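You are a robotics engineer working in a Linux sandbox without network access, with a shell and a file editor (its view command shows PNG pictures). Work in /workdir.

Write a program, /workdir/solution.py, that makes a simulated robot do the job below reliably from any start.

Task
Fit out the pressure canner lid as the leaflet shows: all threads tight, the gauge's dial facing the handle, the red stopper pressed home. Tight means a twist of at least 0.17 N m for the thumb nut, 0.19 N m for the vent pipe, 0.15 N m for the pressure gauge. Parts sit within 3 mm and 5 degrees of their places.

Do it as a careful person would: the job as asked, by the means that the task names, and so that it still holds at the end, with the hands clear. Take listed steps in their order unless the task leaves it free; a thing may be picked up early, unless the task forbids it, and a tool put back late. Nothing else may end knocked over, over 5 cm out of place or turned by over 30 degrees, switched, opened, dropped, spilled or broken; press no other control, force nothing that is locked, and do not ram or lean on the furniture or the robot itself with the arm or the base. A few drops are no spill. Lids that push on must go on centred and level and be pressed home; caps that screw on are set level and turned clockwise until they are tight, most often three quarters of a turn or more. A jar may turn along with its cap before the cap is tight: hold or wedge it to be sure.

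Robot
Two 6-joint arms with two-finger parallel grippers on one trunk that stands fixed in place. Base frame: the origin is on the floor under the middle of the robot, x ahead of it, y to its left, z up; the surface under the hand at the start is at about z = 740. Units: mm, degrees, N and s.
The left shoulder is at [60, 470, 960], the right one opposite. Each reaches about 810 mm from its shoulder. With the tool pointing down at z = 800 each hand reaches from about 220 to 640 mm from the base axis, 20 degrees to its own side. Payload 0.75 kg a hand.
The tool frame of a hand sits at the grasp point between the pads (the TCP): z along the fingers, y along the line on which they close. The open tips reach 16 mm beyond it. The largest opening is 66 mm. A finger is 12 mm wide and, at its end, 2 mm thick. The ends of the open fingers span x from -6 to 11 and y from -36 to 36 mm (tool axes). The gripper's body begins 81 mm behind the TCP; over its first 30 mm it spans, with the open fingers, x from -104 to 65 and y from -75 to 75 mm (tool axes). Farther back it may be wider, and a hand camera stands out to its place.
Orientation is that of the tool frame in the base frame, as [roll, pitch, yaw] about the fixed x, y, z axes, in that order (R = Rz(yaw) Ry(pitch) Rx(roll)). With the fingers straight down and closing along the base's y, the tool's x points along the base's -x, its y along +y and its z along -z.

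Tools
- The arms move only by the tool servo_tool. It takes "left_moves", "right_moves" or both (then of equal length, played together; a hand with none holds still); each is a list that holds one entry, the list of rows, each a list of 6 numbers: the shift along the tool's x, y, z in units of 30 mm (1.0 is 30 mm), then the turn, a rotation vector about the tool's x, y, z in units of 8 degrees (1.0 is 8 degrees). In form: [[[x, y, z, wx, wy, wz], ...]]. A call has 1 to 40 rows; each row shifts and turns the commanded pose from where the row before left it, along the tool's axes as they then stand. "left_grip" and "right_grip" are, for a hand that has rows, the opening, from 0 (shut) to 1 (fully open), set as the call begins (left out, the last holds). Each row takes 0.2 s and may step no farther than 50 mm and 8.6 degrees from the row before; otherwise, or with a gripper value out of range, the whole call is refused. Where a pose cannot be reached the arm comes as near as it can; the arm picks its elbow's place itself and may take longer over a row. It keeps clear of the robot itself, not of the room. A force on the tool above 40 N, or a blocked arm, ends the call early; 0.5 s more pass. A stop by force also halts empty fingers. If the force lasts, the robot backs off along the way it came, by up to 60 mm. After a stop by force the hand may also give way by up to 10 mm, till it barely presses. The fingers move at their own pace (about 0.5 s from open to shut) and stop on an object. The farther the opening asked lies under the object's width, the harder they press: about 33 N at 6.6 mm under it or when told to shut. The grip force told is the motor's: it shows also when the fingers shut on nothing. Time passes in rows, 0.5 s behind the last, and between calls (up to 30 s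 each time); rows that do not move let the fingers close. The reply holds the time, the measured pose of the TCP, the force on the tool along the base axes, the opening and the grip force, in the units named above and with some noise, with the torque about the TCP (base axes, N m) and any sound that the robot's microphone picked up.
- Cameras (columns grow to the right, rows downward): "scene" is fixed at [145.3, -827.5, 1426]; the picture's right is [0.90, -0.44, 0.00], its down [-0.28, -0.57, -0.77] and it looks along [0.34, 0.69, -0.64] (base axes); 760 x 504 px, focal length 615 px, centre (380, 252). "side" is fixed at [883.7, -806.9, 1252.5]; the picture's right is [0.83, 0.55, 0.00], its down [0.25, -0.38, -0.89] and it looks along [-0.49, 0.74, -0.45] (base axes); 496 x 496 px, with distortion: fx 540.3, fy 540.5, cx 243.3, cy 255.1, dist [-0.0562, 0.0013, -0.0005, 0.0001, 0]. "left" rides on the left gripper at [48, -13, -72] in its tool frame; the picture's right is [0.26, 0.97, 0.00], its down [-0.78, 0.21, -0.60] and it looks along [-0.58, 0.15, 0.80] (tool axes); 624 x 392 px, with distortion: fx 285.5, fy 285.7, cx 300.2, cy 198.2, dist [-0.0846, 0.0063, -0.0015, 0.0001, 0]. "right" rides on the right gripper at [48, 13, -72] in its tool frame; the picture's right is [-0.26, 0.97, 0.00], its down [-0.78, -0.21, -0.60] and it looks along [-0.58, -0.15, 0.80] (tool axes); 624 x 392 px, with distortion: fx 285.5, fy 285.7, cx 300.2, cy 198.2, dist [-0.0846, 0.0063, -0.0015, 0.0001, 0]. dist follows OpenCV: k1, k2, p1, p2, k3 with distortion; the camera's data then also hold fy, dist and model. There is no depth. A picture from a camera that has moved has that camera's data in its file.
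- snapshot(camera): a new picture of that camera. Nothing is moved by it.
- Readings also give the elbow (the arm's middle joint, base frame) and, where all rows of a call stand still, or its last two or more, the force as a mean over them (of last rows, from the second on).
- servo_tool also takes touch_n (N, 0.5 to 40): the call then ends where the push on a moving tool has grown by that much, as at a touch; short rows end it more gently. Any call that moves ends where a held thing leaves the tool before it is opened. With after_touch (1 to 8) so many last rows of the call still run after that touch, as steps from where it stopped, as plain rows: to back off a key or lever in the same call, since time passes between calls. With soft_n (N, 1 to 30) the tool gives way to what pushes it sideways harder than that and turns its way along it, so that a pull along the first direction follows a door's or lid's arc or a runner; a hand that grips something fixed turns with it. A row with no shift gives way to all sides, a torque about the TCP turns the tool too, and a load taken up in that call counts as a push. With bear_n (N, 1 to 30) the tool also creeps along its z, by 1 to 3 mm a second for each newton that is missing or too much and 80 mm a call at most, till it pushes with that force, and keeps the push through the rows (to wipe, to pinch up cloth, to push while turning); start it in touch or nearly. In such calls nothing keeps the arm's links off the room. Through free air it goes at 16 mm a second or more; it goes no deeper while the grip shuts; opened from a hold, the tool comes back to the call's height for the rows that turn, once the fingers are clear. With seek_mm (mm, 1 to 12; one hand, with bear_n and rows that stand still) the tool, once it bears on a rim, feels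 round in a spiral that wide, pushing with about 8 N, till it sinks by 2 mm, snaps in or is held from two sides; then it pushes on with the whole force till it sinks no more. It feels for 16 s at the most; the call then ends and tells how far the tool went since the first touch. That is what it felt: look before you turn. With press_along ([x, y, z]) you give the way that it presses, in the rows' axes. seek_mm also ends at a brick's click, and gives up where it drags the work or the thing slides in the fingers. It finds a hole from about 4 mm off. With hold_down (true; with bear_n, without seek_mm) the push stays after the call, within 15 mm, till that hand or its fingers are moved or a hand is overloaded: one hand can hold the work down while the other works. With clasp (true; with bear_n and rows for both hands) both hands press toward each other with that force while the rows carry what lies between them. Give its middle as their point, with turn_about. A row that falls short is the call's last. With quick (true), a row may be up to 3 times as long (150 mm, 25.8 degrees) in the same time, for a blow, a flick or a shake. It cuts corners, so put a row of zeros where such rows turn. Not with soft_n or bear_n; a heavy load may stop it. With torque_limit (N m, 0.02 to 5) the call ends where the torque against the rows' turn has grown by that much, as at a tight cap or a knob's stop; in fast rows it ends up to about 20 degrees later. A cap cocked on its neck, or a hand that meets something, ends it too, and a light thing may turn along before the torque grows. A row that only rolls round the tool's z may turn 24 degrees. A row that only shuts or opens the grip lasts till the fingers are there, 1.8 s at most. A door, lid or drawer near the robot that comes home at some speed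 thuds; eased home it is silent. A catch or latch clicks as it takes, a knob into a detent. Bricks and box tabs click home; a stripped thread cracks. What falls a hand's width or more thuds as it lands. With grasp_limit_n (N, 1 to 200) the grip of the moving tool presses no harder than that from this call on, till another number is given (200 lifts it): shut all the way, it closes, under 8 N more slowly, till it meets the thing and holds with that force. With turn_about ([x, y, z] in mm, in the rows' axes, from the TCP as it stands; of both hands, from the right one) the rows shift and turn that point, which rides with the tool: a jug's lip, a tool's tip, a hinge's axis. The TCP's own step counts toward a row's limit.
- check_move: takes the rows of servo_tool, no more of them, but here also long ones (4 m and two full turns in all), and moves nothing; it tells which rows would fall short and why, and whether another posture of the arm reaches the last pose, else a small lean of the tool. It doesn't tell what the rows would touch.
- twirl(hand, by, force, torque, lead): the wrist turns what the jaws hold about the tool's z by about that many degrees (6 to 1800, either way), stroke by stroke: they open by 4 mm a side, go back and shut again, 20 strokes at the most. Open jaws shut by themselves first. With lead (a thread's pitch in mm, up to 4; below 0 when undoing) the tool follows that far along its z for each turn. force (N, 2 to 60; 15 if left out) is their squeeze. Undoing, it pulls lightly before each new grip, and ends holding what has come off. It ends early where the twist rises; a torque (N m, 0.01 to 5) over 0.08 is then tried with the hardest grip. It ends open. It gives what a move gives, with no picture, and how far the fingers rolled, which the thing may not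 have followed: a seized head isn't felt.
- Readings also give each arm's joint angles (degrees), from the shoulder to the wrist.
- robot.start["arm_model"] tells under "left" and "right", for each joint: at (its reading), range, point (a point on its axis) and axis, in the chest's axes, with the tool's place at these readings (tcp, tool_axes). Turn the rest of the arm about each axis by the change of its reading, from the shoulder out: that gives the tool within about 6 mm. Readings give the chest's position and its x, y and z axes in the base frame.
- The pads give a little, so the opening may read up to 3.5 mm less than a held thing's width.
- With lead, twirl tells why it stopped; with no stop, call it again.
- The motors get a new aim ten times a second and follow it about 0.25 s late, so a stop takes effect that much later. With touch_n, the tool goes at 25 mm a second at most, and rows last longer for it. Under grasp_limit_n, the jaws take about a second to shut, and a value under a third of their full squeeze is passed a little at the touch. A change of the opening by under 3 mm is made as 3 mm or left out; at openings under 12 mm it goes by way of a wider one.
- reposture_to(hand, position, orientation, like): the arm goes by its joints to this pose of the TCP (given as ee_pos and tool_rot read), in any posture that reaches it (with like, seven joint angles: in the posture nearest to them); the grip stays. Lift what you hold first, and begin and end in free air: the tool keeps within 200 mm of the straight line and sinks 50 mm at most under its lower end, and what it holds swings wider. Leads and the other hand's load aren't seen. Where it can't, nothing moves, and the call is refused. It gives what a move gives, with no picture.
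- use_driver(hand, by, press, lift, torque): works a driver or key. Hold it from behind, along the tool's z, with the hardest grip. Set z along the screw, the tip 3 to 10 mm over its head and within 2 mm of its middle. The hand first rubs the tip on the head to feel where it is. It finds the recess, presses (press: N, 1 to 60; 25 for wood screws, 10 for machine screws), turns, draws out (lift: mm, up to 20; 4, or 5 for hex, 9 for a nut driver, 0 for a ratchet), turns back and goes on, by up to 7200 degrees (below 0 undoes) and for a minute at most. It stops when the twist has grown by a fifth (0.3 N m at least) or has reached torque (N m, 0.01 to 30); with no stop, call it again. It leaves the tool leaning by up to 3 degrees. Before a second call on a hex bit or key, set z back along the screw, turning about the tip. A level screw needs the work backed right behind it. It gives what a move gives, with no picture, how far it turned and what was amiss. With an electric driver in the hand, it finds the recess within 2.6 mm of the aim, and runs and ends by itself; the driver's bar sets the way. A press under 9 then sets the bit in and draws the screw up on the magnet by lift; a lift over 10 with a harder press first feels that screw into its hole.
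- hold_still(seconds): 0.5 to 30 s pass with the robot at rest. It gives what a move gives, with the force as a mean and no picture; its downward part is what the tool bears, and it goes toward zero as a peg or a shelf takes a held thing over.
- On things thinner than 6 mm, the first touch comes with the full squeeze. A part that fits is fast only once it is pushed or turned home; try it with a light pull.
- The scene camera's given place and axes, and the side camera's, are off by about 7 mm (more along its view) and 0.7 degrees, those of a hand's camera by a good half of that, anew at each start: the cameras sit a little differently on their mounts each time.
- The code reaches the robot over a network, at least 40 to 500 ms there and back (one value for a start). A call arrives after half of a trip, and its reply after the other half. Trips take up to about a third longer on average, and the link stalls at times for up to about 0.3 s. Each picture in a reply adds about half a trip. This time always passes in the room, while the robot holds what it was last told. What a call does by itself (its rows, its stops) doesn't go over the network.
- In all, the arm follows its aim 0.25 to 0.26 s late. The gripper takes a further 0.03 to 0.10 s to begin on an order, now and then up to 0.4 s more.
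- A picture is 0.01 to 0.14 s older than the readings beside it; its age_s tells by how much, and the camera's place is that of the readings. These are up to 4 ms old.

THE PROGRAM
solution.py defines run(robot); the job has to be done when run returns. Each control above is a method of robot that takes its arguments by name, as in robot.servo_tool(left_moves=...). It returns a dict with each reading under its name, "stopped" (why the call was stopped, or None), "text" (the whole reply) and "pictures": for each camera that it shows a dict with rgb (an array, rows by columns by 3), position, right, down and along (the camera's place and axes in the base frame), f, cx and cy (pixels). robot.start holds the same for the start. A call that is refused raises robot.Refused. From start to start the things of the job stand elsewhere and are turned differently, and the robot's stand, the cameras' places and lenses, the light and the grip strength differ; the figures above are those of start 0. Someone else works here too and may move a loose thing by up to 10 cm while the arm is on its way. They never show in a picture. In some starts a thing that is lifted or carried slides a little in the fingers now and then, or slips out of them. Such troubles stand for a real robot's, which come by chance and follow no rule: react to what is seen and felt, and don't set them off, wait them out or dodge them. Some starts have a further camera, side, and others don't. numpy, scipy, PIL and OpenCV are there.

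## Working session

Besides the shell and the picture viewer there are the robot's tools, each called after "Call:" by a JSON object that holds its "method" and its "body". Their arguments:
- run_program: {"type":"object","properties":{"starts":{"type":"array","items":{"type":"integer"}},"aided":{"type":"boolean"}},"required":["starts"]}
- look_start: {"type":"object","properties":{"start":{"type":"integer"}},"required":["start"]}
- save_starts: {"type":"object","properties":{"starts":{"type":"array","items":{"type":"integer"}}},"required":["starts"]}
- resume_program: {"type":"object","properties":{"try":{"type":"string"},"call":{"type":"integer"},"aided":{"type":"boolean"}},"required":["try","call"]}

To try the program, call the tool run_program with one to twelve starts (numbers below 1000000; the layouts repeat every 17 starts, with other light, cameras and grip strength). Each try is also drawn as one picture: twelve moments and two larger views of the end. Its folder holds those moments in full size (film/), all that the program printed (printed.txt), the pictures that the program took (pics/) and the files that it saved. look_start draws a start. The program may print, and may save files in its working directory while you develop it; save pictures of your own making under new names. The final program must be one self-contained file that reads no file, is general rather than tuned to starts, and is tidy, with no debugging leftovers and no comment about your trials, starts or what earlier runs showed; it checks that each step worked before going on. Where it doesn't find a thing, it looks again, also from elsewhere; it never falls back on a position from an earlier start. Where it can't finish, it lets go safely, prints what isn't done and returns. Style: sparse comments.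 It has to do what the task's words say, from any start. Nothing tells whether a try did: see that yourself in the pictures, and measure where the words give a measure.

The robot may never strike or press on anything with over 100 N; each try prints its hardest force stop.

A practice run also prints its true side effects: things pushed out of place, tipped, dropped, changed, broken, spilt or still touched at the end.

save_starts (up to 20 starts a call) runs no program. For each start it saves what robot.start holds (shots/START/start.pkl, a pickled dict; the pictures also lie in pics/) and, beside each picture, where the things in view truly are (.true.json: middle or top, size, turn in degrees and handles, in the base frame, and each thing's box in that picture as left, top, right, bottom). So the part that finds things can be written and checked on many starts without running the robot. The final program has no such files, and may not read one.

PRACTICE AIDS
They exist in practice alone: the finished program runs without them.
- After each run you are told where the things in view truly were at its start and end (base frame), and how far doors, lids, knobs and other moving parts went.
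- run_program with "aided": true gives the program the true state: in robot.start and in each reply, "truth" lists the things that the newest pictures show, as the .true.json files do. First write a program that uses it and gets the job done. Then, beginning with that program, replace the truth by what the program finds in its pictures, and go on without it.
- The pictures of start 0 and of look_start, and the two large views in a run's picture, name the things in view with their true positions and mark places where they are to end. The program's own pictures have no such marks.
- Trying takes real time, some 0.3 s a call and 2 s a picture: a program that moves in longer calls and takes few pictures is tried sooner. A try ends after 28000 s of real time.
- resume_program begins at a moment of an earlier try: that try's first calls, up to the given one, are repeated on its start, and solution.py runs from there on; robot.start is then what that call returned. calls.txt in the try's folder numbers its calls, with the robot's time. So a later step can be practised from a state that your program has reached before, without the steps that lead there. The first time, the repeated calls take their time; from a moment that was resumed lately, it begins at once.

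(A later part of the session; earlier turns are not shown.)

```bash
cd /workdir && cat src/f_finder.py src/g_scene.py
```

```text
# ---------------------------------------------------------------- finding things

# Middle and spread of each tone: logarithms of red over green, blue over green and brightness, against a middle grey.
TONES = {'table': ((-0.125, -0.02, -0.1), (0.045, 0.05, 0.35)), 'board': ((0.11, -0.25, 0), (0.08, 0.1, 0.3)),
         'steel': ((0.015, -0.015, 0.05), (0.04, 0.06, 0.35)), 'dark': ((0.02, -0.04, -1.15), (0.1, 0.11, 0.3)),
         'brass': ((0.23, -1.07, -0.45), (0.14, 0.32, 0.6)), 'blue': ((-0.55, 0.31, -0.25), (0.15, 0.1, 0.5)),
         'red': ((1.2, -0.17, -0.7), (0.3, 0.16, 0.5))}
TONE = {name: k for k, name in enumerate(TONES)}
SLANTS = 8
CORNER, EXTENT, CELL = np.array([150.0, -720.0]), (720, 1440), 3
GRID = np.dstack(np.mgrid[:EXTENT[0]:CELL, :EXTENT[1]:CELL]) + CORNER


def level(z):
    return np.dstack([GRID, np.broadcast_to(z, GRID.shape[:2])])


def log_colour(rgb):
    red, green, blue = np.moveaxis(np.log(rgb.astype(np.float32) + 4), -1, 0)
    return np.stack([red - green, blue - green, (red + green + blue) / 3], -1)


def seen_from_above(view, points):
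    pixels, offset = view.project(points), view.eye - points
    return pixels, view.shows(pixels) & (offset[..., 2] > 0.45 * np.linalg.norm(offset, axis=-1))


def middle_grey(views):
    """How a camera renders the lid's grey, which is the commonest hue beside that of the table."""
    colours = []
    for view in views:
        pixels, seen = seen_from_above(view, level(TABLE_Z)[50:200:3, ::3])
        colours.append(log_colour(sample(view.rgb, pixels))[seen])
    colours = np.vstack(colours)
    counts, reds, blues = np.histogram2d(colours[:, 0], colours[:, 1], 80, [(-0.4, 0.4)] * 2)
    pairs = ndimage.gaussian_filter(counts, 1) * (1 + np.roll(ndimage.gaussian_filter(counts, 3), (12, 2), (0, 1)))
    row, column = np.unravel_index(pairs.argmax(), counts.shape)
    return np.array([reds[row] + 0.005, blues[column] + 0.005, np.median(colours[:, 2])])


def layers(view):
    """Per pixel, from 0 to 255: how likely each tone is, then how clear an edge of each slant is."""
    if view.layers is None:
        colour = log_colour(cv2.GaussianBlur(view.rgb, (0, 0), 0.7)) - view.model.grey
        odds = np.array([np.exp(-0.5 * (((colour - middle) / spread) ** 2).sum(2)) for middle, spread in np.float32([*TONES.values()])])
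        edges, (gx, gy) = [], gradients(view)
        for x, y, _ in np.float32([bearing(180 * k / SLANTS) for k in range(SLANTS)]):
            across, along = gy * x - gx * y, gx * x + gy * y
            energy = (across ** 2 - 3 * along ** 2).sum(2).clip(0)
            edges.append(cv2.GaussianBlur(energy / (energy + 50), (0, 0), 0.8))
        view.layers = np.uint8(255 * np.concatenate([odds / (odds.sum(0) + 0.01), edges]) * (view.clear > 0))
    return view.layers


def votes(views, z):
    """How much of each tone, and lastly of edges, the views show over each place at these heights."""
    points = level(z)
    total, count = np.zeros((len(TONES) + SLANTS, *GRID.shape[:2]), np.float32), np.zeros(GRID.shape[:2])
    for view in views:
        pixels, seen = seen_from_above(view, points)
        column, row = np.rint(pixels[seen]).astype(int).T
        total[:, seen] += layers(view)[:, row, column]
        count += seen
    return np.concatenate([total[:len(TONES)], total[None, len(TONES):].sum(1)]) / (255 * np.maximum(count, 2))


def disc(radius):
    span = np.arange(-int(radius) - 1, int(radius) + 2)
    return np.float32(np.hypot(span[:, None], span) <= radius)


def oblong(length, width, turn, span):
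    ticks = steps(span, CELL)
    along, across = np.moveaxis(np.dstack(np.meshgrid(ticks, ticks, indexing='ij')) @ rot(turn * EZ)[:2, :2], -1, 0)
    return np.float32((np.abs(along) < length / 2) & (np.abs(across) < width / 2))


def stand_out(image, inner, outer, rest):
    """The mean of an image over one mask, plus that of another image over the rim that a wider mask adds."""
    rim = outer - np.pad(inner, (len(outer) - len(inner)) // 2)
    return sum(cv2.filter2D(np.float32(values), -1, mask / mask.sum(), borderType=cv2.BORDER_CONSTANT)
               for values, mask in ((image, inner), (rest, rim)))


def match(shape, place, view, shifts=np.zeros((1, 3))):
    """How well a view shows the shape's edges and tones, for each shift of its pose."""
    eye = apply(inverse(place), view.eye)
    points, tangents, outward, owner = outline(shape, eye)
    some = np.flatnonzero(view.shows(view.project(apply(place, points))))
    if len(some) < 8:
        return np.zeros(len(shifts))
    trust = min(1, len(some) / min(60, 0.8 * len(points)))
    some = some[np.linspace(0, len(some) - 1, min(len(some), 70)).astype(int)]
    pixels, along, out = (view.project(apply(place, points[some] + 0.1 * step)) for step in (0, tangents[some], outward[some]))
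    along = unit(along - pixels)
    normals = along[:, ::-1] * [1, -1]
    normals *= np.sign((normals * (out - pixels)).sum(1, keepdims=True))
    slant = np.rint(np.arctan2(along[:, 1], along[:, 0]) * SLANTS / np.pi).astype(int) % SLANTS
    tone = np.array([TONE.get(solid.tone, -1) for solid in shape])[owner[some]]
    past = 2 * (points + outward)[some] - eye
    rim = np.flatnonzero((tone >= 0) & outward[some].any(1) & ~np.any([solid.hides(eye, past) for solid in shape], 0))
    layer = np.r_[len(TONES) + slant, tone[rim], tone[rim]]
    weight = np.r_[np.full(len(some), 1 / len(some)), np.repeat([0.5, -0.5], len(rim)) / max(len(rim), 8)]
    at = np.vstack([pixels, (pixels - 2 * normals)[rim], (pixels + 2.5 * normals)[rim]])
    points = apply(place, points[np.r_[some, some[rim], some[rim]]])
    slopes = np.float32([(view.project(points + step) - view.project(points - step)) / 2 for step in np.eye(3)])
    column, row = (np.rint(np.float32(shifts) @ slopes[..., k] + np.float32(at[:, k])).astype(np.int32).clip(0, size - 1)
                   for k, size in enumerate(view.shape[::-1]))
    cells = (np.int32(layer) * view.shape[0] + row) * view.shape[1] + column
    return layers(view).take(cells) @ np.float32(trust * weight / 255)


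def steps(reach, step):
    return np.arange(-(reach // step), reach // step + 1) * step


def lattice(*axes):
    return np.stack(np.meshgrid(*axes, indexing='ij'), -1).reshape(-1, len(axes))


def grain(views, point):
    """The step of a search that the nearest view calls for."""
    return np.clip(min(norm(view.eye - point) for view in views) / 110, 1, 2)


def best_views(views, point, count=5):
    around = point + 14 * np.array([0 * EX, EX, -EX, EY, -EY])
    views = [v for v in views if v.eye[2] > point[2] + 30 and v.shows(v.project(around)).mean() > 0.7]
    return sorted(views, key=lambda v: norm(v.eye - point) ** 2 / (v.eye[2] - point[2]))[:count]


def search(shape, places, views, reach, rise, tipping=0.3, tries=3):
    """The pose near one of the places that fits the views best, and its score (about 1 for a clear find)."""
    if not views:
        return places[0], 0.0
    step = grain(views, apply(places[0], edge_points(shape[:1]).mean(0)))
    shifts = lattice(steps(reach, step), steps(reach, step), steps(rise, 1.5 * step))
    scores = np.array([sum(match(shape, place, view, shifts) for view in views) for place in places])
    found = []
    for k in np.argsort(-scores.max(1))[:tries]:
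        start = shifted(places[k], shifts[scores[k].argmax()])
        place, share, _ = fit(shape, start, views, (4, 4, 4, tipping, tipping, 10), REACHES[2 * (tipping < 1):])
        found.append((place, share / 2 + np.mean([match(shape, place, view) for view in views])))
    return max(found, key=lambda f: f[1])


def lightness(view, place, points):
    return log_colour(sample(view.rgb, view.project(apply(place, points))))[:, 2]


def faces(view, place, point, normal):
    """How squarely a view sees a face."""
    point = apply(place, point)
    return max(0.0, unit(view.eye - point) @ place[:3, :3] @ normal - 0.3) * view.shows(view.project(point))


def printed(view, place, side):
    """From -1 to 1: whether a view shows fine dark print on a flat side of the gauge."""
    points = lattice([11.3 * side], steps(16, 1), steps(16, 1)) + DIAL
    shade = lightness(view, place, points).reshape(33, 33)
    seen = view.shows(view.project(apply(place, points)))
    ink = (ndimage.median_filter(shade, 7) - shade).ravel()
    return np.clip(ink[seen].mean() / 0.012 - 1, -1, 1) if seen.mean() > 0.5 else 0.0


def right_way_round(kind, place, views, margin=0.0):
    """Settles what the outline leaves open: the end of a nut that has the hole, the side of a gauge that has the dial."""
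    ring = np.array([bearing(angle) for angle in range(0, 360, 20)])
    if kind is NUT:
        other = place @ kind.flip
        doubt = [sum(faces(v, p, 0 * EZ, -EZ) * (lightness(v, p, 1.8 * ring).mean() - np.median(lightness(v, p, 7 * ring)) + 0.35)
                     for v in views) for p in (place, other)]
        return other if doubt[1] < doubt[0] else place
    if kind is GAUGE:
        doubt = sum(side * faces(v, place, DIAL, side * EX) * printed(v, place, side) for v in views for side in (1, -1))
        return place @ spun(180.0 * (doubt > margin))
    if kind in (WASHER, RING) and tilt(place) > 90:
        return place @ kind.flip
    return place


def search_part(kind, point, ground, views, anyhow=False):
    """Tries a part in its attitudes on the ground, with its mark near a point. Leaning has to fit clearly better."""
    def places(attitudes):
        return [pose(np.r_[point - (r @ kind.mark)[:2], ground - (kind.points @ r[2]).min()], r) for r in attitudes]

    views, reach = best_views(views, np.r_[point, ground + 12]), 8 if kind.patch > 7 else 6
    place, score = max((search(kind.shape, places(kind.attitudes([rest])), views, reach, 9, 0.1) for rest in kind.rests),
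                       key=lambda f: f[1])
    if kind is HANDLE:
        place, score = search(kind.shape, [place @ pose(y * EY) for y in steps(42, 14)], views, reach, 3, 0.1)
    other, rival = search(kind.shape, [place] + places(kind.attitudes(kind.leans)), views, reach, 9, 10, 4)
    if anyhow and max(score, rival) < kind.sure:
        attitudes = kind.attitudes(range(18, 180, 18), (0,) if kind.round else range(0, 180, 20), 2.5)
        other, rival = search(kind.shape, [other] + [shifted(p, 6 * EZ) for p in places(attitudes)], views[:3], reach, 12, 10, 12)
    if rival > score + 0.04:
        place, score = other, rival
    return right_way_round(kind, place, views), score


def fit_lid(shape, place, views, point, reach, turn):
    """The lid's pose near an earlier one, most exact at one of its points, and the share of its fittings that were seen."""
    fittings, point, step = shape[len(LID_BODY):], apply(place, point), grain(views, apply(place, point))
    shifts = lattice(steps(reach, step), steps(reach, step), [0])
    places = np.array([turned(place, angle * EZ, point) for angle in steps(turn, 1.5 * step)])
    scores = np.array([sum(2 * match(fittings, p, view, shifts) + match(LID_BODY, p, view, shifts) for view in views) for p in places])
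    found = []
    for start in [place] + [shifted(places[k], shifts[scores[k].argmax()]) for k in np.argsort(-scores.max(1))[:3]]:
        seen, share, _ = fit(shape, start, views, (4, 4, 1.5, 0.3, 0.3, 2.5), (4, 3, 2, 2, 1.5))
        found.append((seen, (share + fit(fittings, seen, views, np.full(6, 0.01), (1.5,))[1]) / 2))
    seen, share = max(found, key=lambda f: f[1])
    return shifted(upright(seen), apply(seen - upright(seen), apply(inverse(place), point))), share


def find_lid(views, ground, shape):
    steel, table = ground[TONE['steel']], ground[TONE['table']] + ground[TONE['board']]
    score = stand_out(steel, disc(125 / CELL), disc(160 / CELL), table)
    centre = np.r_[GRID[np.unravel_index(score.argmax(), score.shape)], TABLE_Z]
    views = best_views(views, centre + LID_TOP * EZ, 8)
    if not views:
        raise Trouble('the lid is not in view')
    centre = fit(LID_BODY, pose(centre), views, (15, 15, 3, 0.3, 0.3, 0.01), (16, 12, 8, 6, 4, 3, 2))[0][:3, 3]
    place, share = fit_lid(shape, pose(centre), views, LID_TOP * EZ, 2, 180)
    note('find lid', share)
    if share < 0.4:
        raise Trouble('the lid is not recognised')
    return fit(shape, place, views, (3, 3, 3, 0.05, 0.05, 2), (3, 2, 2, 1.5))[0]


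def find_boards(views, ground):
    headings, boards = np.arange(-90, 90, 3.0), []
    wood, around = ground[TONE['board']], ground[TONE['table']] + ground[TONE['steel']]
    scores = np.zeros((len(headings), *GRID.shape[:2]), np.float32)
    for score, turn in zip(scores, headings):
        score[:] = stand_out(wood, oblong(300, 220, turn, 216), oblong(340, 260, turn, 216), around)
    while scores.max() > 1.2:
        note('board', scores.max())
        turn, *cell = np.unravel_index(scores.argmax(), scores.shape)
        centre = np.r_[GRID[tuple(cell)], BOARD_Z]
        scores[:, np.linalg.norm(GRID - centre[:2], axis=2) < 200] = 0
        boards.append(fit(BOARD, pose(centre) @ spun(headings[turn]), best_views(views, centre, 8), (6, 6, 3, 0.4, 0.4, 3))[0])
    return boards


def patches(kind, ground, views, free):
    """Places, the likeliest first, where the views agree on a patch of the kind's tone."""
    scores = []
    for rise in {round((attitude @ kind.mark)[2] - (kind.points @ attitude[2]).min(), -1) for attitude in kind.attitudes(kind.rests)}:
        tones = votes(views, ground + rise + 2)
        image = (tones[TONE[kind.tone]] + 0.5 * tones[-1] * (kind is PIPE)) * free
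        if kind is HANDLE:
            scores += [stand_out(image, oblong(138, 20, turn, 99), oblong(170, 50, turn, 99), -image) for turn in range(0, 180, 6)]
        else:
            scores.append(ndimage.gaussian_filter(image, kind.patch / CELL) - ndimage.gaussian_filter(image, 2 * kind.patch / CELL))
    best = np.max(scores, 0) * free
    peaks = np.argwhere((best == ndimage.maximum_filter(best, 7)) & (best > 0.015))
    return sorted(map(tuple, peaks), key=lambda cell: -best[cell])


# ---------------------------------------------------------------- what lies where

class Part:
    """One part: where it is, the arm that holds it, and its pose in that hand or on the lid."""

    def __init__(self, kind):
        self.kind, self.place, self.on_lid = kind, None, None
        self.arm = self.in_hand = self.hand = self.down = None
        self.tries, self.to_go = 0, 0.0  # tries at putting it on; degrees until its thread should be tight

    @property
    def middle(self):
        return apply(self.place, self.kind.middle)


def raised(heights, shape):
    """A height map of 1 mm cells with these solids on it."""
    heights = heights.copy()
    for solid in shape:
        low, high = (np.clip(c - CORNER, 0, EXTENT).astype(int)
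                     for c in (solid.corners[:, :2].min(0), solid.corners[:, :2].max(0) + 2))
        window = np.s_[low[0]:high[0], low[1]:high[1]]
        heights[window] = np.maximum(heights[window], solid.top(*(np.mgrid[window] + CORNER[:, None, None])))
    return heights


def beyond(cells):
    """These cells of the grid, and all that lie behind one of them."""
    return np.maximum.accumulate(cells, 0)


def look_up(image, points):
    cells = np.rint(points[..., :2] - CORNER).astype(int).clip(0, np.array(EXTENT) - 1)
    return image[cells[..., 0], cells[..., 1]]


class Scene:
    """The table, the boards, the lid and the parts."""

    def __init__(self):
        self.parts = [Part(kind) for kind in KINDS for _ in range(kind.count)]
        self.lid = self.table = self.floor = None
        self.ground = np.full(EXTENT, TABLE_Z + 120, np.float32)

    def place_lid(self, place):
        self.lid = place
        for part in self.parts:
            if part.on_lid is not None:
                part.place = place @ part.on_lid

    def over_lid(self, place):
        return self.lid is not None and place is not None and norm((place - self.lid)[:2, 3]) < LID_RADIUS

    def lid_shape(self, without=None):
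        """The lid with what is on it, in its own frame."""
        return LID + [solid for part in self.parts if part.on_lid is not None and part is not without
                      for solid in moved(part.kind.shape, part.on_lid)]

    def loose_shape(self, without=None):
        return [solid for part in self.parts if part.place is not None and part.on_lid is None and not part.arm
                and part is not without for solid in moved(part.kind.shape, part.place)]

    def heights(self, without=None):
        if self.lid is None:
            return self.ground
        return raised(self.ground, moved(self.lid_shape(without), self.lid) + self.loose_shape(without))

    def read(self, views):
        """Finds everything that is neither held nor fitted in a set of views."""
        tones = votes(views, BOARD_Z - 2)
        self.place_lid(find_lid(views, tones, self.lid_shape()))
        boards = find_boards(views, tones) if self.table is None else []
        if self.table is None:
            self.map_ground(tones, boards)
        for part in self.parts:
            if part.on_lid is None and not part.arm:
                part.place = None
        for kind in KINDS:
            self.find(kind, views)
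        for board in boards:
            self.add_fixtures(board, tones)

    def bare(self):
        """The heights of what a part may lie on."""
        return raised(self.floor, moved(LID_BODY, self.lid))

    def map_ground(self, tones, boards):
        """The bare table, pale where it glares, and the heights of what else stands on it: the leaflet counts as a ramp."""
        level_z = np.mean([self.lid[2, 3]] + [board[2, 3] + TABLE_Z - BOARD_Z for board in boards])
        self.floor = raised(np.full(EXTENT, level_z, np.float32), [s for board in boards for s in moved(BOARD, board)])
        covered = self.bare()[::CELL, ::CELL] > level_z + 1
        table, pale, busy = tones[TONE['table']], tones[TONE['steel']], ndimage.uniform_filter(tones[-1], 11)
        glare = pale * (busy < 0.2) * (ndimage.median_filter(table, 7) > 0.08)
        known = (table + glare > 0.45) | ndimage.binary_dilation(covered, iterations=3)
        known = ndimage.binary_propagation(covered, mask=ndimage.binary_opening(known, disc(3)))
        corners = cv2.convexHull(np.argwhere(known)[:, ::-1].astype(np.int32))
        hull = cv2.fillConvexPoly(np.zeros(known.shape, np.uint8), corners, 1)
        strange = ndimage.binary_opening(~known & beyond(known), disc(12))
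        white = ndimage.label(ndimage.binary_opening(strange & (ndimage.uniform_filter(pale, 9) > 0.4), disc(12)))[0]
        leaflet = (white > 0) & (white == np.bincount(white.ravel(), (busy * (white > 0)).ravel()).argmax())
        run = np.cumsum(strange & beyond(leaflet), 0) * CELL
        extra = np.maximum(1.45 * run + 15 * (run > 0), 65 * (strange & (pale * (busy < 0.2) < 0.6)))
        self.ground = self.floor + np.kron(extra, np.ones((CELL, CELL))).astype(np.float32)
        self.table = (hull > 0) & ~strange

    def add_fixtures(self, board, tones):
        washers = np.array([p.place[:3, 3] for p in self.parts if p.kind is WASHER and p.place is not None] + [0 * EZ])
        ways = [board, board @ spun(180.0)]
        racks = [way for way in ways if np.linalg.norm(apply(way, WASHER_STANDS)[:, None] - washers, axis=2).min() < 6]
        plain = np.kron(tones[TONE['board']], np.ones((CELL, CELL)))
        pegs = min((moved(PEG, way) for way in ways), key=lambda peg: look_up(plain, edge_points(peg)).mean())
        self.ground = raised(self.ground, moved(WASHER_RACK, racks[0]) if racks else pegs)

    def find(self, kind, views, near=None):
        """Looks for the missing parts of a kind, anywhere or only near a point."""
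        missing = [part for part in self.parts if part.kind is kind and part.place is None]
        if not missing:
            return
        ground, others = self.bare()[::CELL, ::CELL], moved(self.lid_shape()[len(LID_BODY):], self.lid) + self.loose_shape()
        free = ndimage.binary_dilation(self.table, iterations=12) & (raised(0 * self.ground, others)[::CELL, ::CELL] == 0)
        cells = [cell for cell in patches(kind, ground, views, free) if near is None or norm(GRID[cell] - near[:2]) < 150]
        finds = []
        for rank, cell in enumerate(cells[:24 if near is None else 10]):
            place, score = search_part(kind, GRID[cell], ground[cell], views, near is not None and rank < 2)
            if score > 0.85 * kind.sure and gap(others, apply(place, [kind.middle, kind.mark])) > 0:
                finds.append((score, place))
            finds = [f for f in finds if not any(g[0] > f[0] and norm(apply(f[1] - g[1], kind.middle)) < 16 for g in finds)]
            if sum(score > kind.sure for score, _ in finds) >= len(missing):
                break
        for part, (score, place) in zip(missing, sorted(finds, key=lambda f: -f[0])):
            part.place = place
            note('found', kind.name, score, part.middle, tilt(place))
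```

```bash
cd /workdir && cat src/h_plan.py src/i_bench.py
```

```text
# ---------------------------------------------------------------- choosing grasps

PAD = 1.5
BODY = [block((-108, 70), (-80, 80), (-115, -76), spacing=14), block((32, 66), (-30, 30), (-80, -57), spacing=10),
        rod(50, -250, -115, sides=8, spacing=30)]
PALM = np.array(list(itertools.product(range(-95, 60, 15), range(-60, 61, 15), [-76])))
PASSING, SET_DOWN = 6.0, 5.0


@functools.lru_cache(None)
class Hand:
    """The room that a hand takes while it opens from a width."""

    def __init__(self, width):
        self.width, self.opening = width, min(width + 12, FULL_OPENING)
        self.shape = fingers(width, self.opening - width) + BODY
        self.points = np.vstack([edge_points(self.shape), PALM])

    def gap_to(self, other, tools):
        """The gap to another hand, for each of its poses in this hand's frame."""
        return np.minimum(gap(self.shape, apply(tools, other.points[::2])), gap(other.shape, apply(inverse(tools), self.points[::2])))


class Relief:
    """Tells how much room there is over a height map."""

    def __init__(self, heights):
        self.tight, self.loose = (cv2.dilate(np.float32(heights), np.uint8(disc(r))) for r in (1.5, 5.5))
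        self.wide = cv2.dilate(self.loose, np.ones((21, 21), np.uint8))

    def room(self, tools, points, margin='loose'):
        points = apply(tools, points)
        return (points[..., 2] - look_up(getattr(self, margin), points)).min(-1)

    def cost(self, tools, points):
        tight, loose = self.room(tools, points, 'tight'), self.room(tools, points)
        return np.where(tight < -0.7, np.inf, 0.5 * (2 - tight).clip(0) + 0.2 * (1 - loose).clip(0, 10))


class Grasp:
    """A way to hold a part, but for the spins that leave the part the same."""

    def __init__(self, hold, rank, side, lean, shallow):
        self.middle, closing, width = hold
        depth = (4.5, 10.5)[shallow] if width > 50 else (10.5, 13.5)[shallow]
        axes = rot(90 * EY) @ pointing_down(-side, lean) if closing[2] else pointing_down(heading(closing) - side, lean)
        self.tool, self.lean = pose(self.middle, axes) @ pose([-PAD, 0, -depth]), round(angle_between(axes[:, 2], -EZ))
        self.hand, self.side, self.screws = Hand(width), side, rank == 0 and lean == 0
        self.cost = 0.3 * rank + 0.9 * shallow


@functools.lru_cache(None)
def grasps(kind):
    every = [Grasp(hold, rank, side, lean, shallow) for rank, hold in enumerate(kind.holds)
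             for side in ((90, -90) if kind is GAUGE else (90,)) for lean in range(-180, 180, 15) for shallow in (0, 1)]
    return [g for g in every if gap(Hand(g.hand.width + 2).shape, apply(inverse(g.tool), kind.points)) > -0.3]


def passing_costs(kind, tool, hand):
    """For a hand that holds a part at this tool pose: the cost of each grasp of the other hand, and its pose."""
    quarters = kind.spins[::6] if kind.round else kind.spins
    if kind.round:
        quarters = spun(heading(tool[:3, 1]) - 90) @ quarters
    costs, poses = [], []
    for grasp in grasps(kind):
        tools, cost = quarters @ grasp.tool, np.full(len(quarters), np.inf)
        apart = tools[:, :3, 2] @ tool[:3, 2] < 0.3
        if apart.any():
            room = hand.gap_to(grasp.hand, inverse(tool) @ tools[apart])
            cost[apart] = np.where(room < 1.5, np.inf, PASSING + grasp.cost + 8 / room.clip(1, 12))
        costs.append(cost.min())
        poses.append(tools[cost.argmin()])
    return np.array(costs), poses


@functools.lru_cache(None)
def passing_table(kind):
    return np.array([passing_costs(kind, grasp.tool, grasp.hand)[0] for grasp in grasps(kind)])


def passed_on(kind, costs, times, crossing):
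    """The least cost of each grasp of each arm, where the part may be taken anew so many times: from the other hand
    or, a nut, after it has been stood on something; `crossing` is the added cost of a spot that both arms reach."""
    stands = np.array([0 if kind is NUT and grasp.lean <= 45 else np.inf for grasp in grasps(kind)])
    for _ in range(times):
        costs = {arm: np.min([own, (passing_table(kind) + other).min(1),
                              SET_DOWN + stands + min((own + stands).min(), (other + stands).min() + crossing)], 0)
                 for (arm, own), other in zip(costs.items(), reversed(costs.values()))}
    return costs


def reach_costs(arm, tools):
    """What speaks against each pose: lean, and the joints' ends, there and a little higher."""
    lean = np.degrees(np.arccos((-tools[..., 2, 2]).clip(-1, 1)))
    cost, some = np.full(lean.shape, np.inf), lean < 58
    if some.any():
        cost[some] = 2 * (arm.model.strain(tools[some]) + arm.model.strain(shifted(tools[some], 40 * EZ))) + (lean[some] / 30) ** 2
    return cost


def pose_costs(arm, tools, hand, relief):
    """The same, with the things in the way."""
    cost = reach_costs(arm, tools)
    some = np.isfinite(cost)
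    if some.any():
        cost[some] += relief.cost(tools[some], hand.points)
    return cost


def stroke_costs(arm, tools):
    """What speaks against poses that leave the wrist little room to start a thread."""
    return (-30 - arm.side * arm.chain.solve(tools)[..., 5]).clip(0) / 12


def goal_costs(arm, tools, hand, relief, threaded):
    return pose_costs(arm, tools, hand, relief) + threaded * stroke_costs(arm, tools)


def overhead_costs(arm, points):
    """The cost of bringing a hand straight down on each point."""
    return reach_costs(arm, pose(points)[:, None] @ spun(np.arange(0.0, 360, 60)) @ pose(rotation=pointing_down(0))).min(1)


def level_frame(kind, place):
    """The pose of a part, a round one spun so that its y axis is level."""
    return pose(place[:3, 3], frame_along(place[:3, 2], EZ if tilt(place) % 180 > 3 else EX)) if kind.round else place


def pick_options(arm, part, relief, banks=(0, 6, -6, 12, -12, 17, -17)):
    """For each grasp: its least cost, and the tool's pose. The handle may be taken askew, by one of the banks."""
    place, costs, poses = level_frame(part.kind, part.place), [], []
    banks = np.array(banks if part.kind is HANDLE else [0])
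    for grasp in grasps(part.kind):
        askew = pose(grasp.middle, rot(np.outer(banks, EY))) @ pose(-np.array(grasp.middle))
        tools = place @ part.kind.spins[:, None] @ askew @ grasp.tool
        cost = pose_costs(arm, tools, grasp.hand, relief) + grasp.cost + np.abs(banks) / 3
        costs.append(cost.min())
        poses.append(tools.reshape(-1, 4, 4)[cost.argmin()])
    return np.array(costs), poses


def delivery_costs(arms, kind, goals, threaded, relief):
    """For each grasp of each arm, the cost of bringing a part to the best of its goals."""
    return {arm: np.array([goal_costs(arm, goals @ g.tool, g.hand, relief, threaded).min() if g.screws or not threaded
                           else np.inf for g in grasps(kind)]) for arm in arms}


def meeting(part, taker, taken, hands, lid, relief):
    """The pose of a held part at which the other arm can best take it; `taken` is that tool's pose on the part."""
    giver, given = part.arm, inverse(part.in_hand)
    turns = np.array(list(itertools.product((0, -25, 25), (0, -25, 25), range(0, 360, 20))), float)
    ways = (rot(turns[:, :1] * EZ) @ rot(turns[:, 1:2] * EX) @ frame_along(giver.side * EY) @ rot(turns[:, 2:] * EZ)
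            @ frame_along(taken[:3, 2] - given[:3, 2]).T)
    spots = np.array([[max(lid[0, 3] + ahead, 380), lid[1, 3] / 2, z] for ahead in (0, -50) for z in (860, 890, 920, 950, 990)])
    places = (pose(spots[:, None], ways) @ pose(-part.kind.middle)).reshape(-1, 4, 4)
    cost = places[:, 2, 3] / 60 + 2 * (places @ taken @ taker.model.mount())[:, 2, 2].clip(-0.3)
    for arm, grip, hand in zip((giver, taker), (given, taken), hands):
        for back in (0, 90):
            tools = places @ grip @ pose(-back * EZ)
            cost += 2 * arm.model.strain(tools)
            some = np.isfinite(cost)
            cost[some] += np.where(relief.room(tools[some], hand.points[::3]) < 20, np.inf, 0)
    return places[cost.argmin()] if np.isfinite(cost.min()) else None


def viewpoint(arms, point, relief, earlier, far=False):
    """An arm and a tool pose from which to see a point well, and from another side than the earlier views."""
    turns = np.array([pointing_down(facing, lean) for facing in range(0, 360, 20) for lean in (0, 18, 36)])
    spots = np.array([[-8, 0, 60], [-25, 0, 90], [-70, 0, 110], [-130, 0, 150]])[2 * far:]
    tools = (pose(point, turns)[:, None] @ pose(-spots)).reshape(-1, 4, 4)
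    costs, clear = [], np.clip((look_up(relief.loose, point) - point[2]) / 0.7, 28, 70)
    for arm in arms:
        sight = (tools @ arm.model.mount())[:, :3, 3] - point
        line = point + unit(sight)[:, None] * np.arange(clear, 130, 3)[:, None]
        cost = (2 * arm.model.strain(tools) + np.linalg.norm(sight, axis=1) / 40 + 8 * np.abs(unit(sight)[:, 2] - 0.78)
                + np.abs(arm.chain.solve(tools) - arm.q).max(1) / 150 + 5 * (line[..., 2] < look_up(relief.loose, line)).any(1))
        for view in earlier:
            alike = unit(sight) @ unit(view.eye - point)
            cost += 12 * (alike - 0.6).clip(0) + 6 * (alike > 0.97) + 1.5 * (view.model is not arm.model)
        costs.append(np.where(relief.room(tools, Hand(FULL_OPENING).points[::2]) < 15, np.inf, cost))
    if not np.isfinite(np.min(costs)):
        raise Trouble('no camera can get a look there')
    which, best = np.unravel_index(np.argmin(costs), np.shape(costs))
    return arms[which], tools[best]


# ---------------------------------------------------------------- getting about, and looking

PARK = (250, 450, 1030, 0, 0, 0)
# x, y, z, facing, lean and bank of the left hand; the right hand's are their mirror images.
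SURVEY = [(340, 420, 970, -30, -10, -25), (380, 410, 990, -90, -25, -5), (420, 460, 980, -90, -5, -5),
          (520, 280, 980, -60, -30, 25), (490, 230, 950, -80, -15, 15), (450, 10, 930, -80, 35, -10),
          (260, 0, 970, -100, -15, 0), (380, 0, 1010, 30, -30, -25), (450, 160, 990, 50, -30, -10),
          (430, 330, 1010, 50, -25, -25), (250, 100, 980, -20, -5, -5), (230, 80, 960, 20, 35, -25)]


def mirrored(arm, x, y, z, facing, lean, bank):
    return pose([x, y * arm.side, z], rot(facing * arm.side * EZ) @ rot(bank * arm.side * EX) @ pointing_down(0, lean))


def back(distance):
    return pose(-distance * EZ)


def hide(view, shape, place):
    """Leaves out of a view what a shape covers."""
    view.clear, view.layers = view.clear & ~paint(view, shape, place, 4), None


class Bench:
    """Both arms in the scene."""

    def __init__(self, robot):
        self.arms, self.scene = [Arm(robot, hand) for hand in HANDS], Scene()
        self.last_looks, self.poor_views, self.lid_in_doubt = [], [], False

    def other(self, arm):
        return self.arms[arm is self.arms[0]]

    def held(self, arm):
        return next((part for part in self.scene.parts if part.arm is arm), None)

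    def relief(self, without=None):
        return Relief(self.scene.heights(without))

    def travel(self, arm, goal, opening=None, together=False):
        """Goes to a pose by the joints, as low as things and the other hand allow."""
        other, part, relief = self.other(arm), self.held(arm), self.relief()
        if not together:
            self.park(other)
        hand, end, ways = Hand(round(min(opening or arm.opening, 54))), arm.model.motor_angles(goal), []
        points = hand.points[::2] if part is None else np.vstack([hand.points[::2], apply(part.in_hand, part.kind.points)])
        for height in (0, 810, 840, 870, 900, 940, 990, 1060):
            corners = [arm.q, arm.lifted(arm.q, height), arm.lifted(end, height), end]
            legs = [(a, b) for a, b in zip(corners, corners[1:]) if np.any(a != b)]
            tools = np.array([arm.tool] + [arm.model.tool(q) for a, b in legs for q in arm.sweep(b, 15, a)])
            near, far = relief.room(tools, points), relief.room(tools, points, 'wide')
            gone, left = (np.linalg.norm(tools[:, :2, 3] - tools[k, :2, 3], axis=1) for k in (0, -1))
            room = np.where(np.minimum(gone, left) > 30, far - 14, near - np.minimum(np.where(gone < left, near[0], near[-1]) - 3, 10))
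            room = np.minimum(room, off_plank(tools) + 3 - min(*off_plank(tools[[0, -1]]), 0))
            if not other.parked:
                apart = Hand(round(min(other.opening, 54))).gap_to(hand, inverse(other.tool) @ tools)
                room = np.minimum(room, apart - min(apart[0], apart[-1], 40) + 5)
            ways.append((room.min() - len(ways) / 10, legs))
            if room.min() > 0:
                break
        room, legs = max(ways, key=lambda way: way[0])
        note('travel' if len(ways) < 8 else 'TIGHT WAY', arm.hand, int(np.argmax([w[0] for w in ways])), room, goal[:3, 3], end)
        arm.parked = False
        arm.follow([q for a, b in legs for q in arm.sweep(b, 35, a) + [b]], opening, anchor=True)

    def park(self, arm):
        if not arm.parked:
            self.travel(arm, mirrored(arm, *PARK), together=True)
            arm.parked = True

    def lift(self, arm):
        """Raises a hand with what it holds, straight up as far as a stud may reach."""
        up = list(arm.line(shifted(arm.tool, (55 if self.scene.over_lid(arm.tool) else 25) * EZ), 7))
        arm.follow(up + arm.sweep(arm.lifted(up[-1], arm.model.tool(up[-1])[2, 3] + 20), 12, up[-1]), free=False, rest=1)

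    def look(self, arm):
        view = arm.look()
        mask_fingers(view, 5)
        return view

    def look_round(self):
        """Views of the whole table from both hands."""
        views = []
        for arm in self.arms:
            for place in SURVEY:
                self.travel(arm, mirrored(arm, *place), None if self.held(arm) else FULL_OPENING)
                views.append(self.look(arm))
                views[-1].reading = np.array(arm.reply[arm.hand + '_ee_pos'])
                if self.held(arm):
                    hide(views[-1], self.held(arm).kind.shape, arm.tool @ self.held(arm).in_hand)
        self.park(self.arms[1])
        return views

    def calibrate(self, views):
        for arm in self.arms:
            own = [view for view in views if view.model is arm.model]
            arm.model.camera_offset = np.mean([view.given[:3, 3] - view.reading for view in own], 0)
        for view in views:
            view.update()
        points, seen = feature_tracks(views, [cv2.erode(view.clear, np.uint8(disc(7))) > 0 for view in views])
        if len(points) < 60:
            raise Trouble('the cameras see too little to be calibrated')
        misses = adjust(views, points, seen)
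        note('calibrated', len(points), np.median(misses), (misses < 1.2).mean())
        if np.median(misses) > 1:
            raise Trouble('the views do not agree')
        for arm in self.arms:
            arm.model.grey = middle_grey([view for view in views if view.model is arm.model])

    def close_looks(self, point, earlier=()):
        """Two more views of a point, from other sides than earlier ones and those that led to trouble."""
        views, relief = list(earlier), self.relief()
        for _ in range(2):
            arm, tool = viewpoint([a for a in self.arms if not self.held(a)], point, relief, views + self.poor_views[-3:])
            self.travel(arm, tool, FULL_OPENING)
            views.append(self.look(arm))
        self.last_looks = views[-2:]
        return views

    def locate(self, part):
        """Sees closely how a loose part lies. Where it is not as last seen, looks around there, then everywhere."""
        scene, kind = self.scene, part.kind
        for attempt in range(5):
            if part.place is None:
                scene.read(self.look_round())
                if part.place is None:
                    continue
            last, mark = part.middle, apply(part.place, kind.mark)
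            views = self.close_looks(last)
            known = search(kind.shape, [part.place], views, 4, 3, 5)
            place, score = search_part(kind, mark[:2], look_up(scene.bare(), mark), views, known[1] < kind.sure)
            note('locate', kind.name, known[1], score, apply(known[0] - part.place, kind.middle), tilt(part.place), tilt(known[0]), tilt(place))
            if known[1] > score - 0.03:
                place, score = right_way_round(kind, known[0], views), known[1]
            part.place = place if score > 0.85 * kind.sure else None
            if part.place is not None:
                return
            if attempt < 3:
                self.look_near(part, last, views)
        raise Trouble('the %s is not to be found' % kind.name)

    def look_near(self, part, point, views=()):
        """Looks for a lost part around a point."""
        views, relief = list(views), self.relief()
        for turn in (0, 90, 180, 270):
            spot = np.r_[point[:2], BOARD_Z] + 45 * bearing(turn)
            arm, tool = viewpoint([a for a in self.arms if not self.held(a)], spot, relief, views[-1:], far=True)
            self.travel(arm, tool, FULL_OPENING)
            views.append(self.look(arm))
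        self.scene.find(part.kind, views, point)

    def sight_lid(self, views, point, without=None):
        """Tells whether the lid is found in views, near where it was."""
        scene, shape = self.scene, self.scene.lid_shape(without)
        place, share = fit_lid(shape, scene.lid, views, point, 7, 5)
        if share < 0.58:
            wide = fit_lid(shape, scene.lid, views, point, 28, 30)[0]
            place, share = max((place, share), fit_lid(shape, wide, views, point, 4, 5), key=lambda f: f[1])
        note('lid', share, apply(place - scene.lid, point), turn_between(place, scene.lid))
        if share > 0.45:
            scene.place_lid(place)
        return share > 0.45

    def confirm_lid(self, views, point, doubtful=None):
        """The lid must be seen in views, with or else without a doubtful part on it."""
        if not (self.sight_lid(views, point) or doubtful and self.sight_lid(views, point, doubtful)):
            self.lid_in_doubt = True
            raise Trouble('the lid is not seen where it was')

    def find_lid(self):
        views = []
        for _ in range(2):
            views = self.close_looks(apply(self.scene.lid, LID_TOP * EZ), views)
            if self.sight_lid(views, LID_TOP * EZ):
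                break
        else:
            self.scene.read(self.look_round())
        self.lid_in_doubt = False

    def check_hold(self, part, fresh=False):
        """Sees how a part sits in the fingers: just taken it may lie a little aside, later it may have slid down or swung.
        Returns the view, with the part left out."""
        arm, kind = part.arm, part.kind
        if abs(arm.opening - part.hand.width) > 6:
            raise Trouble('the %s has slipped out' % kind.name)
        view = self.look(arm)
        pad, down = view.tool @ pose([PAD, 0, 11]), -view.tool[2, :3]
        way = cross(EY, apply(inverse(pad), view.eye)) if fresh else down + part.down
        axes = pad[:3, :3] @ rot(heading(way[::-2]) * EY)
        on_pad, shifts = inverse(pad) @ view.tool @ part.in_hand, np.outer(steps(3 if fresh else 9, 1), axes[:, 2])
        turns = [(0.03, [bank, 0, 0]) for bank in ((0, -6, 6, -12, 12, -17, 17) if kind is HANDLE else (0,))]
        turns += [(0.12 + abs(swing) / 600, [0, swing, 0]) for swing in (-8, 8, -16, 16, -26, 26)]
        shape, starts, found = moved(kind.shape, on_pad), [(0.0, pad)], []
        for margin, turn in turns:
            start = pad @ pose(rotation=rot(turn))
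            starts.append((margin, shifted(start, shifts[match(shape, start, view, shifts).argmax()])))
        for margin, start in starts:
            place, share, _ = fit(shape, start, [view], (0.15, 0.6, 2, 1.5, 2 if fresh else 0.7, 1.5), REACHES[2:], axes)
            found.append((share / 2 + match(shape, place, view)[0] - margin, place))
        score, place = max(found, key=lambda f: f[0])
        note('hold', kind.name, 'fresh' * fresh, score, apply(inverse(view.tool) @ place @ on_pad, kind.middle), (inverse(pad) @ place)[:3, 3], rotvec((inverse(pad) @ place)[:3, :3]), arm.opening)
        if score > 0.4:
            part.in_hand = inverse(view.tool) @ place @ on_pad
        part.place, part.down = view.tool @ part.in_hand, down
        keep(view, kind.shape, part.place)
        hide(view, kind.shape, part.place)
        return view
```

```bash
cd /workdir && cat src/j_handling.py 
```

```text
# ---------------------------------------------------------------- picking up and passing on

def pinched(kind, place, grasp):
    """A part's pose in the hand once the fingers have centred and squared it; `place` is that before."""
    closing = place[:3, :3] @ grasp.tool[:3, 1]
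    if kind.round:
        closing = unit(EY - place[1, 2] * place[:3, 2])
    middle = apply(place, grasp.middle)
    return shifted(turned(place, np.degrees(cross(closing * np.sign(closing[1]), EY)), middle), -middle[1] * EY)


def respun(kind, place, like):
    """A part's pose, with the spin that a symmetric part leaves open set as in another pose."""
    turn = heading(place[:3, :3].T @ like[:3, 0])
    return place @ spun(turn if kind.round else 180.0 * (abs(turn) > 90))


def stand_off(tool):
    """The pose from which to go for a grasp: straight back or, by the plank, rather above."""
    poses = np.array([shifted(tool @ back(30 - up), up * EZ) for up in (0, 10, 20)])
    return poses[np.minimum(off_plank(poses), 0).argmax()]


def along_sight(place, view, point, height):
    """A pose, shifted along the line of sight until one of its points is at this height."""
    point = apply(place, point)
    return shifted(place, (point - view.eye) * (height - point[2]) / (point - view.eye)[2])


class Handling(Bench):
    """Gets a part into a hand that can bring it to its goal."""

    def fetch(self, part, goals, threaded):
        kind = part.kind
        for _ in range(6):
            if not part.arm:
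                self.pick(part, goals, threaded)
            arm, given, relief = part.arm, inverse(part.in_hand), self.relief()
            direct, lean = goal_costs(arm, goals @ given, part.hand, relief, threaded).min(), angle_between(given[:3, 2], -EZ)
            if threaded and (lean > 12 or norm(apply(given, 11 * EZ)[:2]) > 7):
                direct = np.inf
            note('direct', arm.hand, direct, lean)
            if direct < SET_DOWN + 1:
                return
            delivery, crossing = delivery_costs(self.arms, kind, goals, threaded, relief), self.crossing(kind, relief)
            stood, taker = min(((SET_DOWN + delivery[a].min() + (0 if a is arm else crossing), a) for a in (arm, self.other(arm))),
                               key=lambda way: way[0])
            stood = stood if kind is NUT and lean < 52 else np.inf
            costs, poses = passing_costs(kind, given, part.hand)
            costs += passed_on(kind, delivery, 2, crossing)[self.other(arm)]
            worthwhile = [k for k in np.argsort(costs)[:8] if costs[k] < min(direct, stood)]
            if not any(self.hand_over(part, grasps(kind)[k], poses[k]) for k in worthwhile):
                if direct <= min(stood, 30):
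                    return
                self.put_down(part, taker)
        raise Trouble('the %s cannot be brought into a fitting grasp' % kind.name)

    def pick(self, part, goals, threaded):
        self.locate(part)
        kind, relief = part.kind, self.relief(part)
        options = {arm: pick_options(arm, part, relief) for arm in self.arms}
        onward = passed_on(kind, delivery_costs(self.arms, kind, goals, threaded, relief), 3, self.crossing(kind, relief))
        costs = np.array([options[arm][0] + onward[arm] for arm in self.arms])
        which, k = np.unravel_index(costs.argmin(), costs.shape)
        arm, cost = self.arms[which], costs.min()
        if not np.isfinite(cost):
            self.draw_near(part, relief)
            raise Trouble('no grasp gets the %s to its place' % kind.name)
        grasp, grip = grasps(kind)[k], inverse(part.place) @ options[arm][1][k]
        note('pick', kind.name, arm.hand, cost, grasp.middle, 'lean', angle_between((part.place @ grip)[:3, 2], -EZ), angle_between(grip[:3, 2], -EZ))
        self.travel(arm, stand_off(part.place @ grip), grasp.hand.opening + 6)
        view = self.look(arm)
        place, score = search(kind.shape, [part.place], [view], 4, 0, 1)
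        place = along_sight(place, view, kind.middle, part.middle[2])
        if score < 0.6 * kind.sure:
            raise Trouble('the %s is no longer where it was' % kind.name)
        place = fit(kind.shape, shifted(part.place, apply(place - part.place, kind.middle)), [view], (2, 2, 0.1, 0.3, 0.3, 2), REACHES[2:])[0]
        note('last look', score, apply(place - part.place, kind.middle), turn_between(place, part.place))
        part.place = respun(kind, place, part.place) if kind.round else place
        keep(view, kind.shape, part.place)
        self.take(arm, part, grasp, part.place @ grip)
        self.check_hold(part, fresh=True)
        self.lift(arm)
        self.check_hold(part)

    def draw_near(self, part, relief):
        """Pinches a part that lies too far out, however askew, and draws it toward the arm."""
        arm = min(self.arms, key=lambda a: norm(a.chain.shoulder - part.middle))
        costs, tools = pick_options(arm, part, relief, range(-48, 49, 8))
        if not np.isfinite(costs.min()) or self.scene.over_lid(part.place):
            return
        tool, hand, way = tools[costs.argmin()], Hand(30), unit((arm.chain.shoulder - part.middle) * [1, 1, 0])
        free = relief.room(shifted(part.place, np.outer(range(25, 81, 5), way)), part.kind.points, 'tight') > -5
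        way *= 20 + 5 * np.argmin(np.r_[free, False])
        note('draw near', costs.min(), way, angle_between(tool[:3, 2], -EZ))
        self.travel(arm, stand_off(tool), hand.opening)
        self.go_round(arm, hand, tool, part.kind.name)
        arm.grip(0)
        arm.move(shifted(tool, way + 2 * EZ), 8, free=False)
        part.place = shifted(part.place, way)
        self.let_go(arm, hand)

    def let_go(self, arm, hand, distance=45):
        arm.relax()
        arm.grip(hand.opening)
        if distance:
            arm.move(arm.tool @ back(distance), 8, free=False)

    def go_round(self, arm, hand, tool, name):
        arm.move(tool @ back(12), 8, hand.opening)
        arm.settle(tool @ back(12), 12 * EZ, 1.5, 3, 2)
        arm.move(tool, 4, free=False)
        arm.settle(tool, 12 * EZ, 1.3, 1.5, 2)
        if norm(apply(arm.tool - tool, 12 * EZ)) > 6:
            raise Trouble('the fingers do not get round the %s' % name)

    def close_on(self, arm, hand, tool, name):
        """Goes round a thing with open fingers, and shuts them. Returns the tool's pose before that."""
        self.go_round(arm, hand, tool, name)
        before = arm.tool
        arm.grip(0)
        note('shut', apply(inverse(tool) @ before, 12 * EZ) - 12 * EZ, arm.opening, hand.width)
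        if not -5 < arm.opening - hand.width < 4:
            arm.grip(hand.opening)
            arm.move(tool @ back(35), 8)
            raise Trouble('the fingers did not close on the %s' % name)
        return before

    def take(self, arm, part, grasp, tool):
        tool = self.close_on(arm, grasp.hand, tool, part.kind.name)
        part.arm, part.hand, part.in_hand = arm, grasp.hand, pinched(part.kind, inverse(tool) @ part.place, grasp)
        part.down = -tool[2, :3]

    def release(self, part, distance=40):
        arm = part.arm
        arm.grip(part.hand.opening)
        part.arm, part.place = None, arm.tool @ part.in_hand
        arm.move(arm.tool @ back(distance), 8, free=False)

    def hand_over(self, part, grasp, taken):
        """Passes a part to the other hand, which sees for itself where the part is."""
        giver, taker, kind = part.arm, self.other(part.arm), part.kind
        place = meeting(part, taker, taken, (part.hand, grasp.hand), self.scene.lid, self.relief())
        if place is None:
            return False
        note('hand over', kind.name, giver.hand, place[:3, 3], grasp.middle, angle_between(taken[:3, 2], -EZ), angle_between(taken[:3, 2], inverse(part.in_hand)[:3, 2]))
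        self.travel(giver, place @ inverse(part.in_hand))
        self.check_hold(part)
        shape = kind.shape + moved(fingers(giver.opening), inverse(part.in_hand))
        self.travel(taker, part.place @ taken @ back(90), grasp.hand.opening + 6, together=True)
        # A first view with the wrist turned aside gives the depth.
        asides = part.place @ taken @ back(90) @ spun(np.array([90.0, -90, 60, -60, 30, -30, 0]))
        free = np.isfinite(taker.model.strain(asides)) & (part.hand.gap_to(grasp.hand, inverse(giver.tool) @ asides) > 20)
        free &= (self.relief().room(asides, grasp.hand.points) > 12) & (np.abs(taker.chain.solve(asides)[:, 5] - taker.q[5]) < 120)
        taker.move(asides[free.argmax() if free.any() else -1], 20, rest=1)
        views = [self.look(taker)]
        taker.move(part.place @ taken @ back(90), 20)
        taker.anchor()
        for distance, reach in ((55, 13), (28, 3)):
            taker.move(part.place @ taken @ back(distance), 12, rest=1)
            views.append(self.look(taker))
            place, score = search(shape, [part.place], views, reach, reach, 1.5)
            note('sees', score, apply(place - part.place, kind.middle), turn_between(place, part.place), free)
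            keep(views[-1], shape, place)
            if score < 0.4:
                raise Trouble('the %s is not seen in the other hand' % kind.name)
            part.place = respun(kind, place, part.place)
        opening = part.hand.opening
        self.take(taker, part, grasp, part.place @ taken)
        giver.grip(opening)
        giver.move(giver.tool @ back(80), 10)
        self.check_hold(part, fresh=True)
        self.park(giver)
        return True

    def flat_spots(self, kind, relief):
        heights, size = relief.tight[::CELL, ::CELL], np.ptp(kind.points, axis=0).max() / 2
        high, low = (pick(heights, footprint=disc((size + more) / CELL))
                     for pick, more in ((ndimage.maximum_filter, 22), (ndimage.minimum_filter, 8)))
        flat = ndimage.binary_erosion(self.scene.table, iterations=15) & (high - low < 1.5) & (high < TABLE_Z + 45)
        return level(heights)[::3, ::3][flat[::3, ::3]]

    def crossing(self, kind, relief):
        """The cost of the best spot for a nut that both hands reach from above."""
        spots = self.flat_spots(kind, relief) if kind is NUT else np.zeros((0, 3))
        return sum(overhead_costs(arm, spots[np.abs(spots[:, 1]) < 150] + 20 * EZ) for arm in self.arms).min(initial=np.inf)

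    def put_down(self, part, taker):
        """Lays a held part, upright if that can be, on a flat spot where the taker can get it from above."""
        arm, kind, scene, relief = part.arm, part.kind, self.scene, self.relief()
        spots = self.flat_spots(kind, relief)
        given, places = inverse(part.in_hand), []
        for rest in kind.rests:
            attitudes = pose(rotation=rot(rest * EY)) @ spun(np.arange(0.0, 360, 15 if kind.round else 180))
            attitude = attitudes[(attitudes @ given)[:, 2, 2].argmin()] @ pose(-kind.middle)
            places.append(spun(np.arange(0.0, 360, 30)) @ shifted(attitude, -apply(attitude, kind.points)[:, 2].min() * EZ))
        places = pose(spots)[:, None] @ np.vstack(places)
        apart = np.linalg.norm(spots - scene.lid[:3, 3], axis=1)
        cost = overhead_costs(taker, spots + 20 * EZ).clip(max=20) + apart / 200 + (2 if taker is not arm else 12) * (apart < LID_RADIUS)
        cost = cost[:, None] + reach_costs(arm, places @ given) + 4 * (places[..., 2, 2] < 0.9)
        places = places.reshape(-1, 4, 4)[np.argsort(cost, None)[:200]]
        cost = np.sort(cost, None)[:200] + relief.cost(shifted(places, 3 * EZ) @ given, part.hand.points)
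        if not np.isfinite(cost.min(initial=np.inf)):
            raise Trouble('there is no room to put the %s down' % kind.name)
        place = places[cost.argmin()]
        note('put down', kind.name, cost.min(), place[:3, 3], tilt(place))
        self.travel(arm, shifted(place, 25 * EZ) @ given)
        self.check_hold(part)
        arm.move(shifted(place, 6 * EZ) @ inverse(part.in_hand), 6)
        arm.move(shifted(place, -2 * EZ) @ inverse(part.in_hand), 2.5, free=False)
        self.release(part)
```

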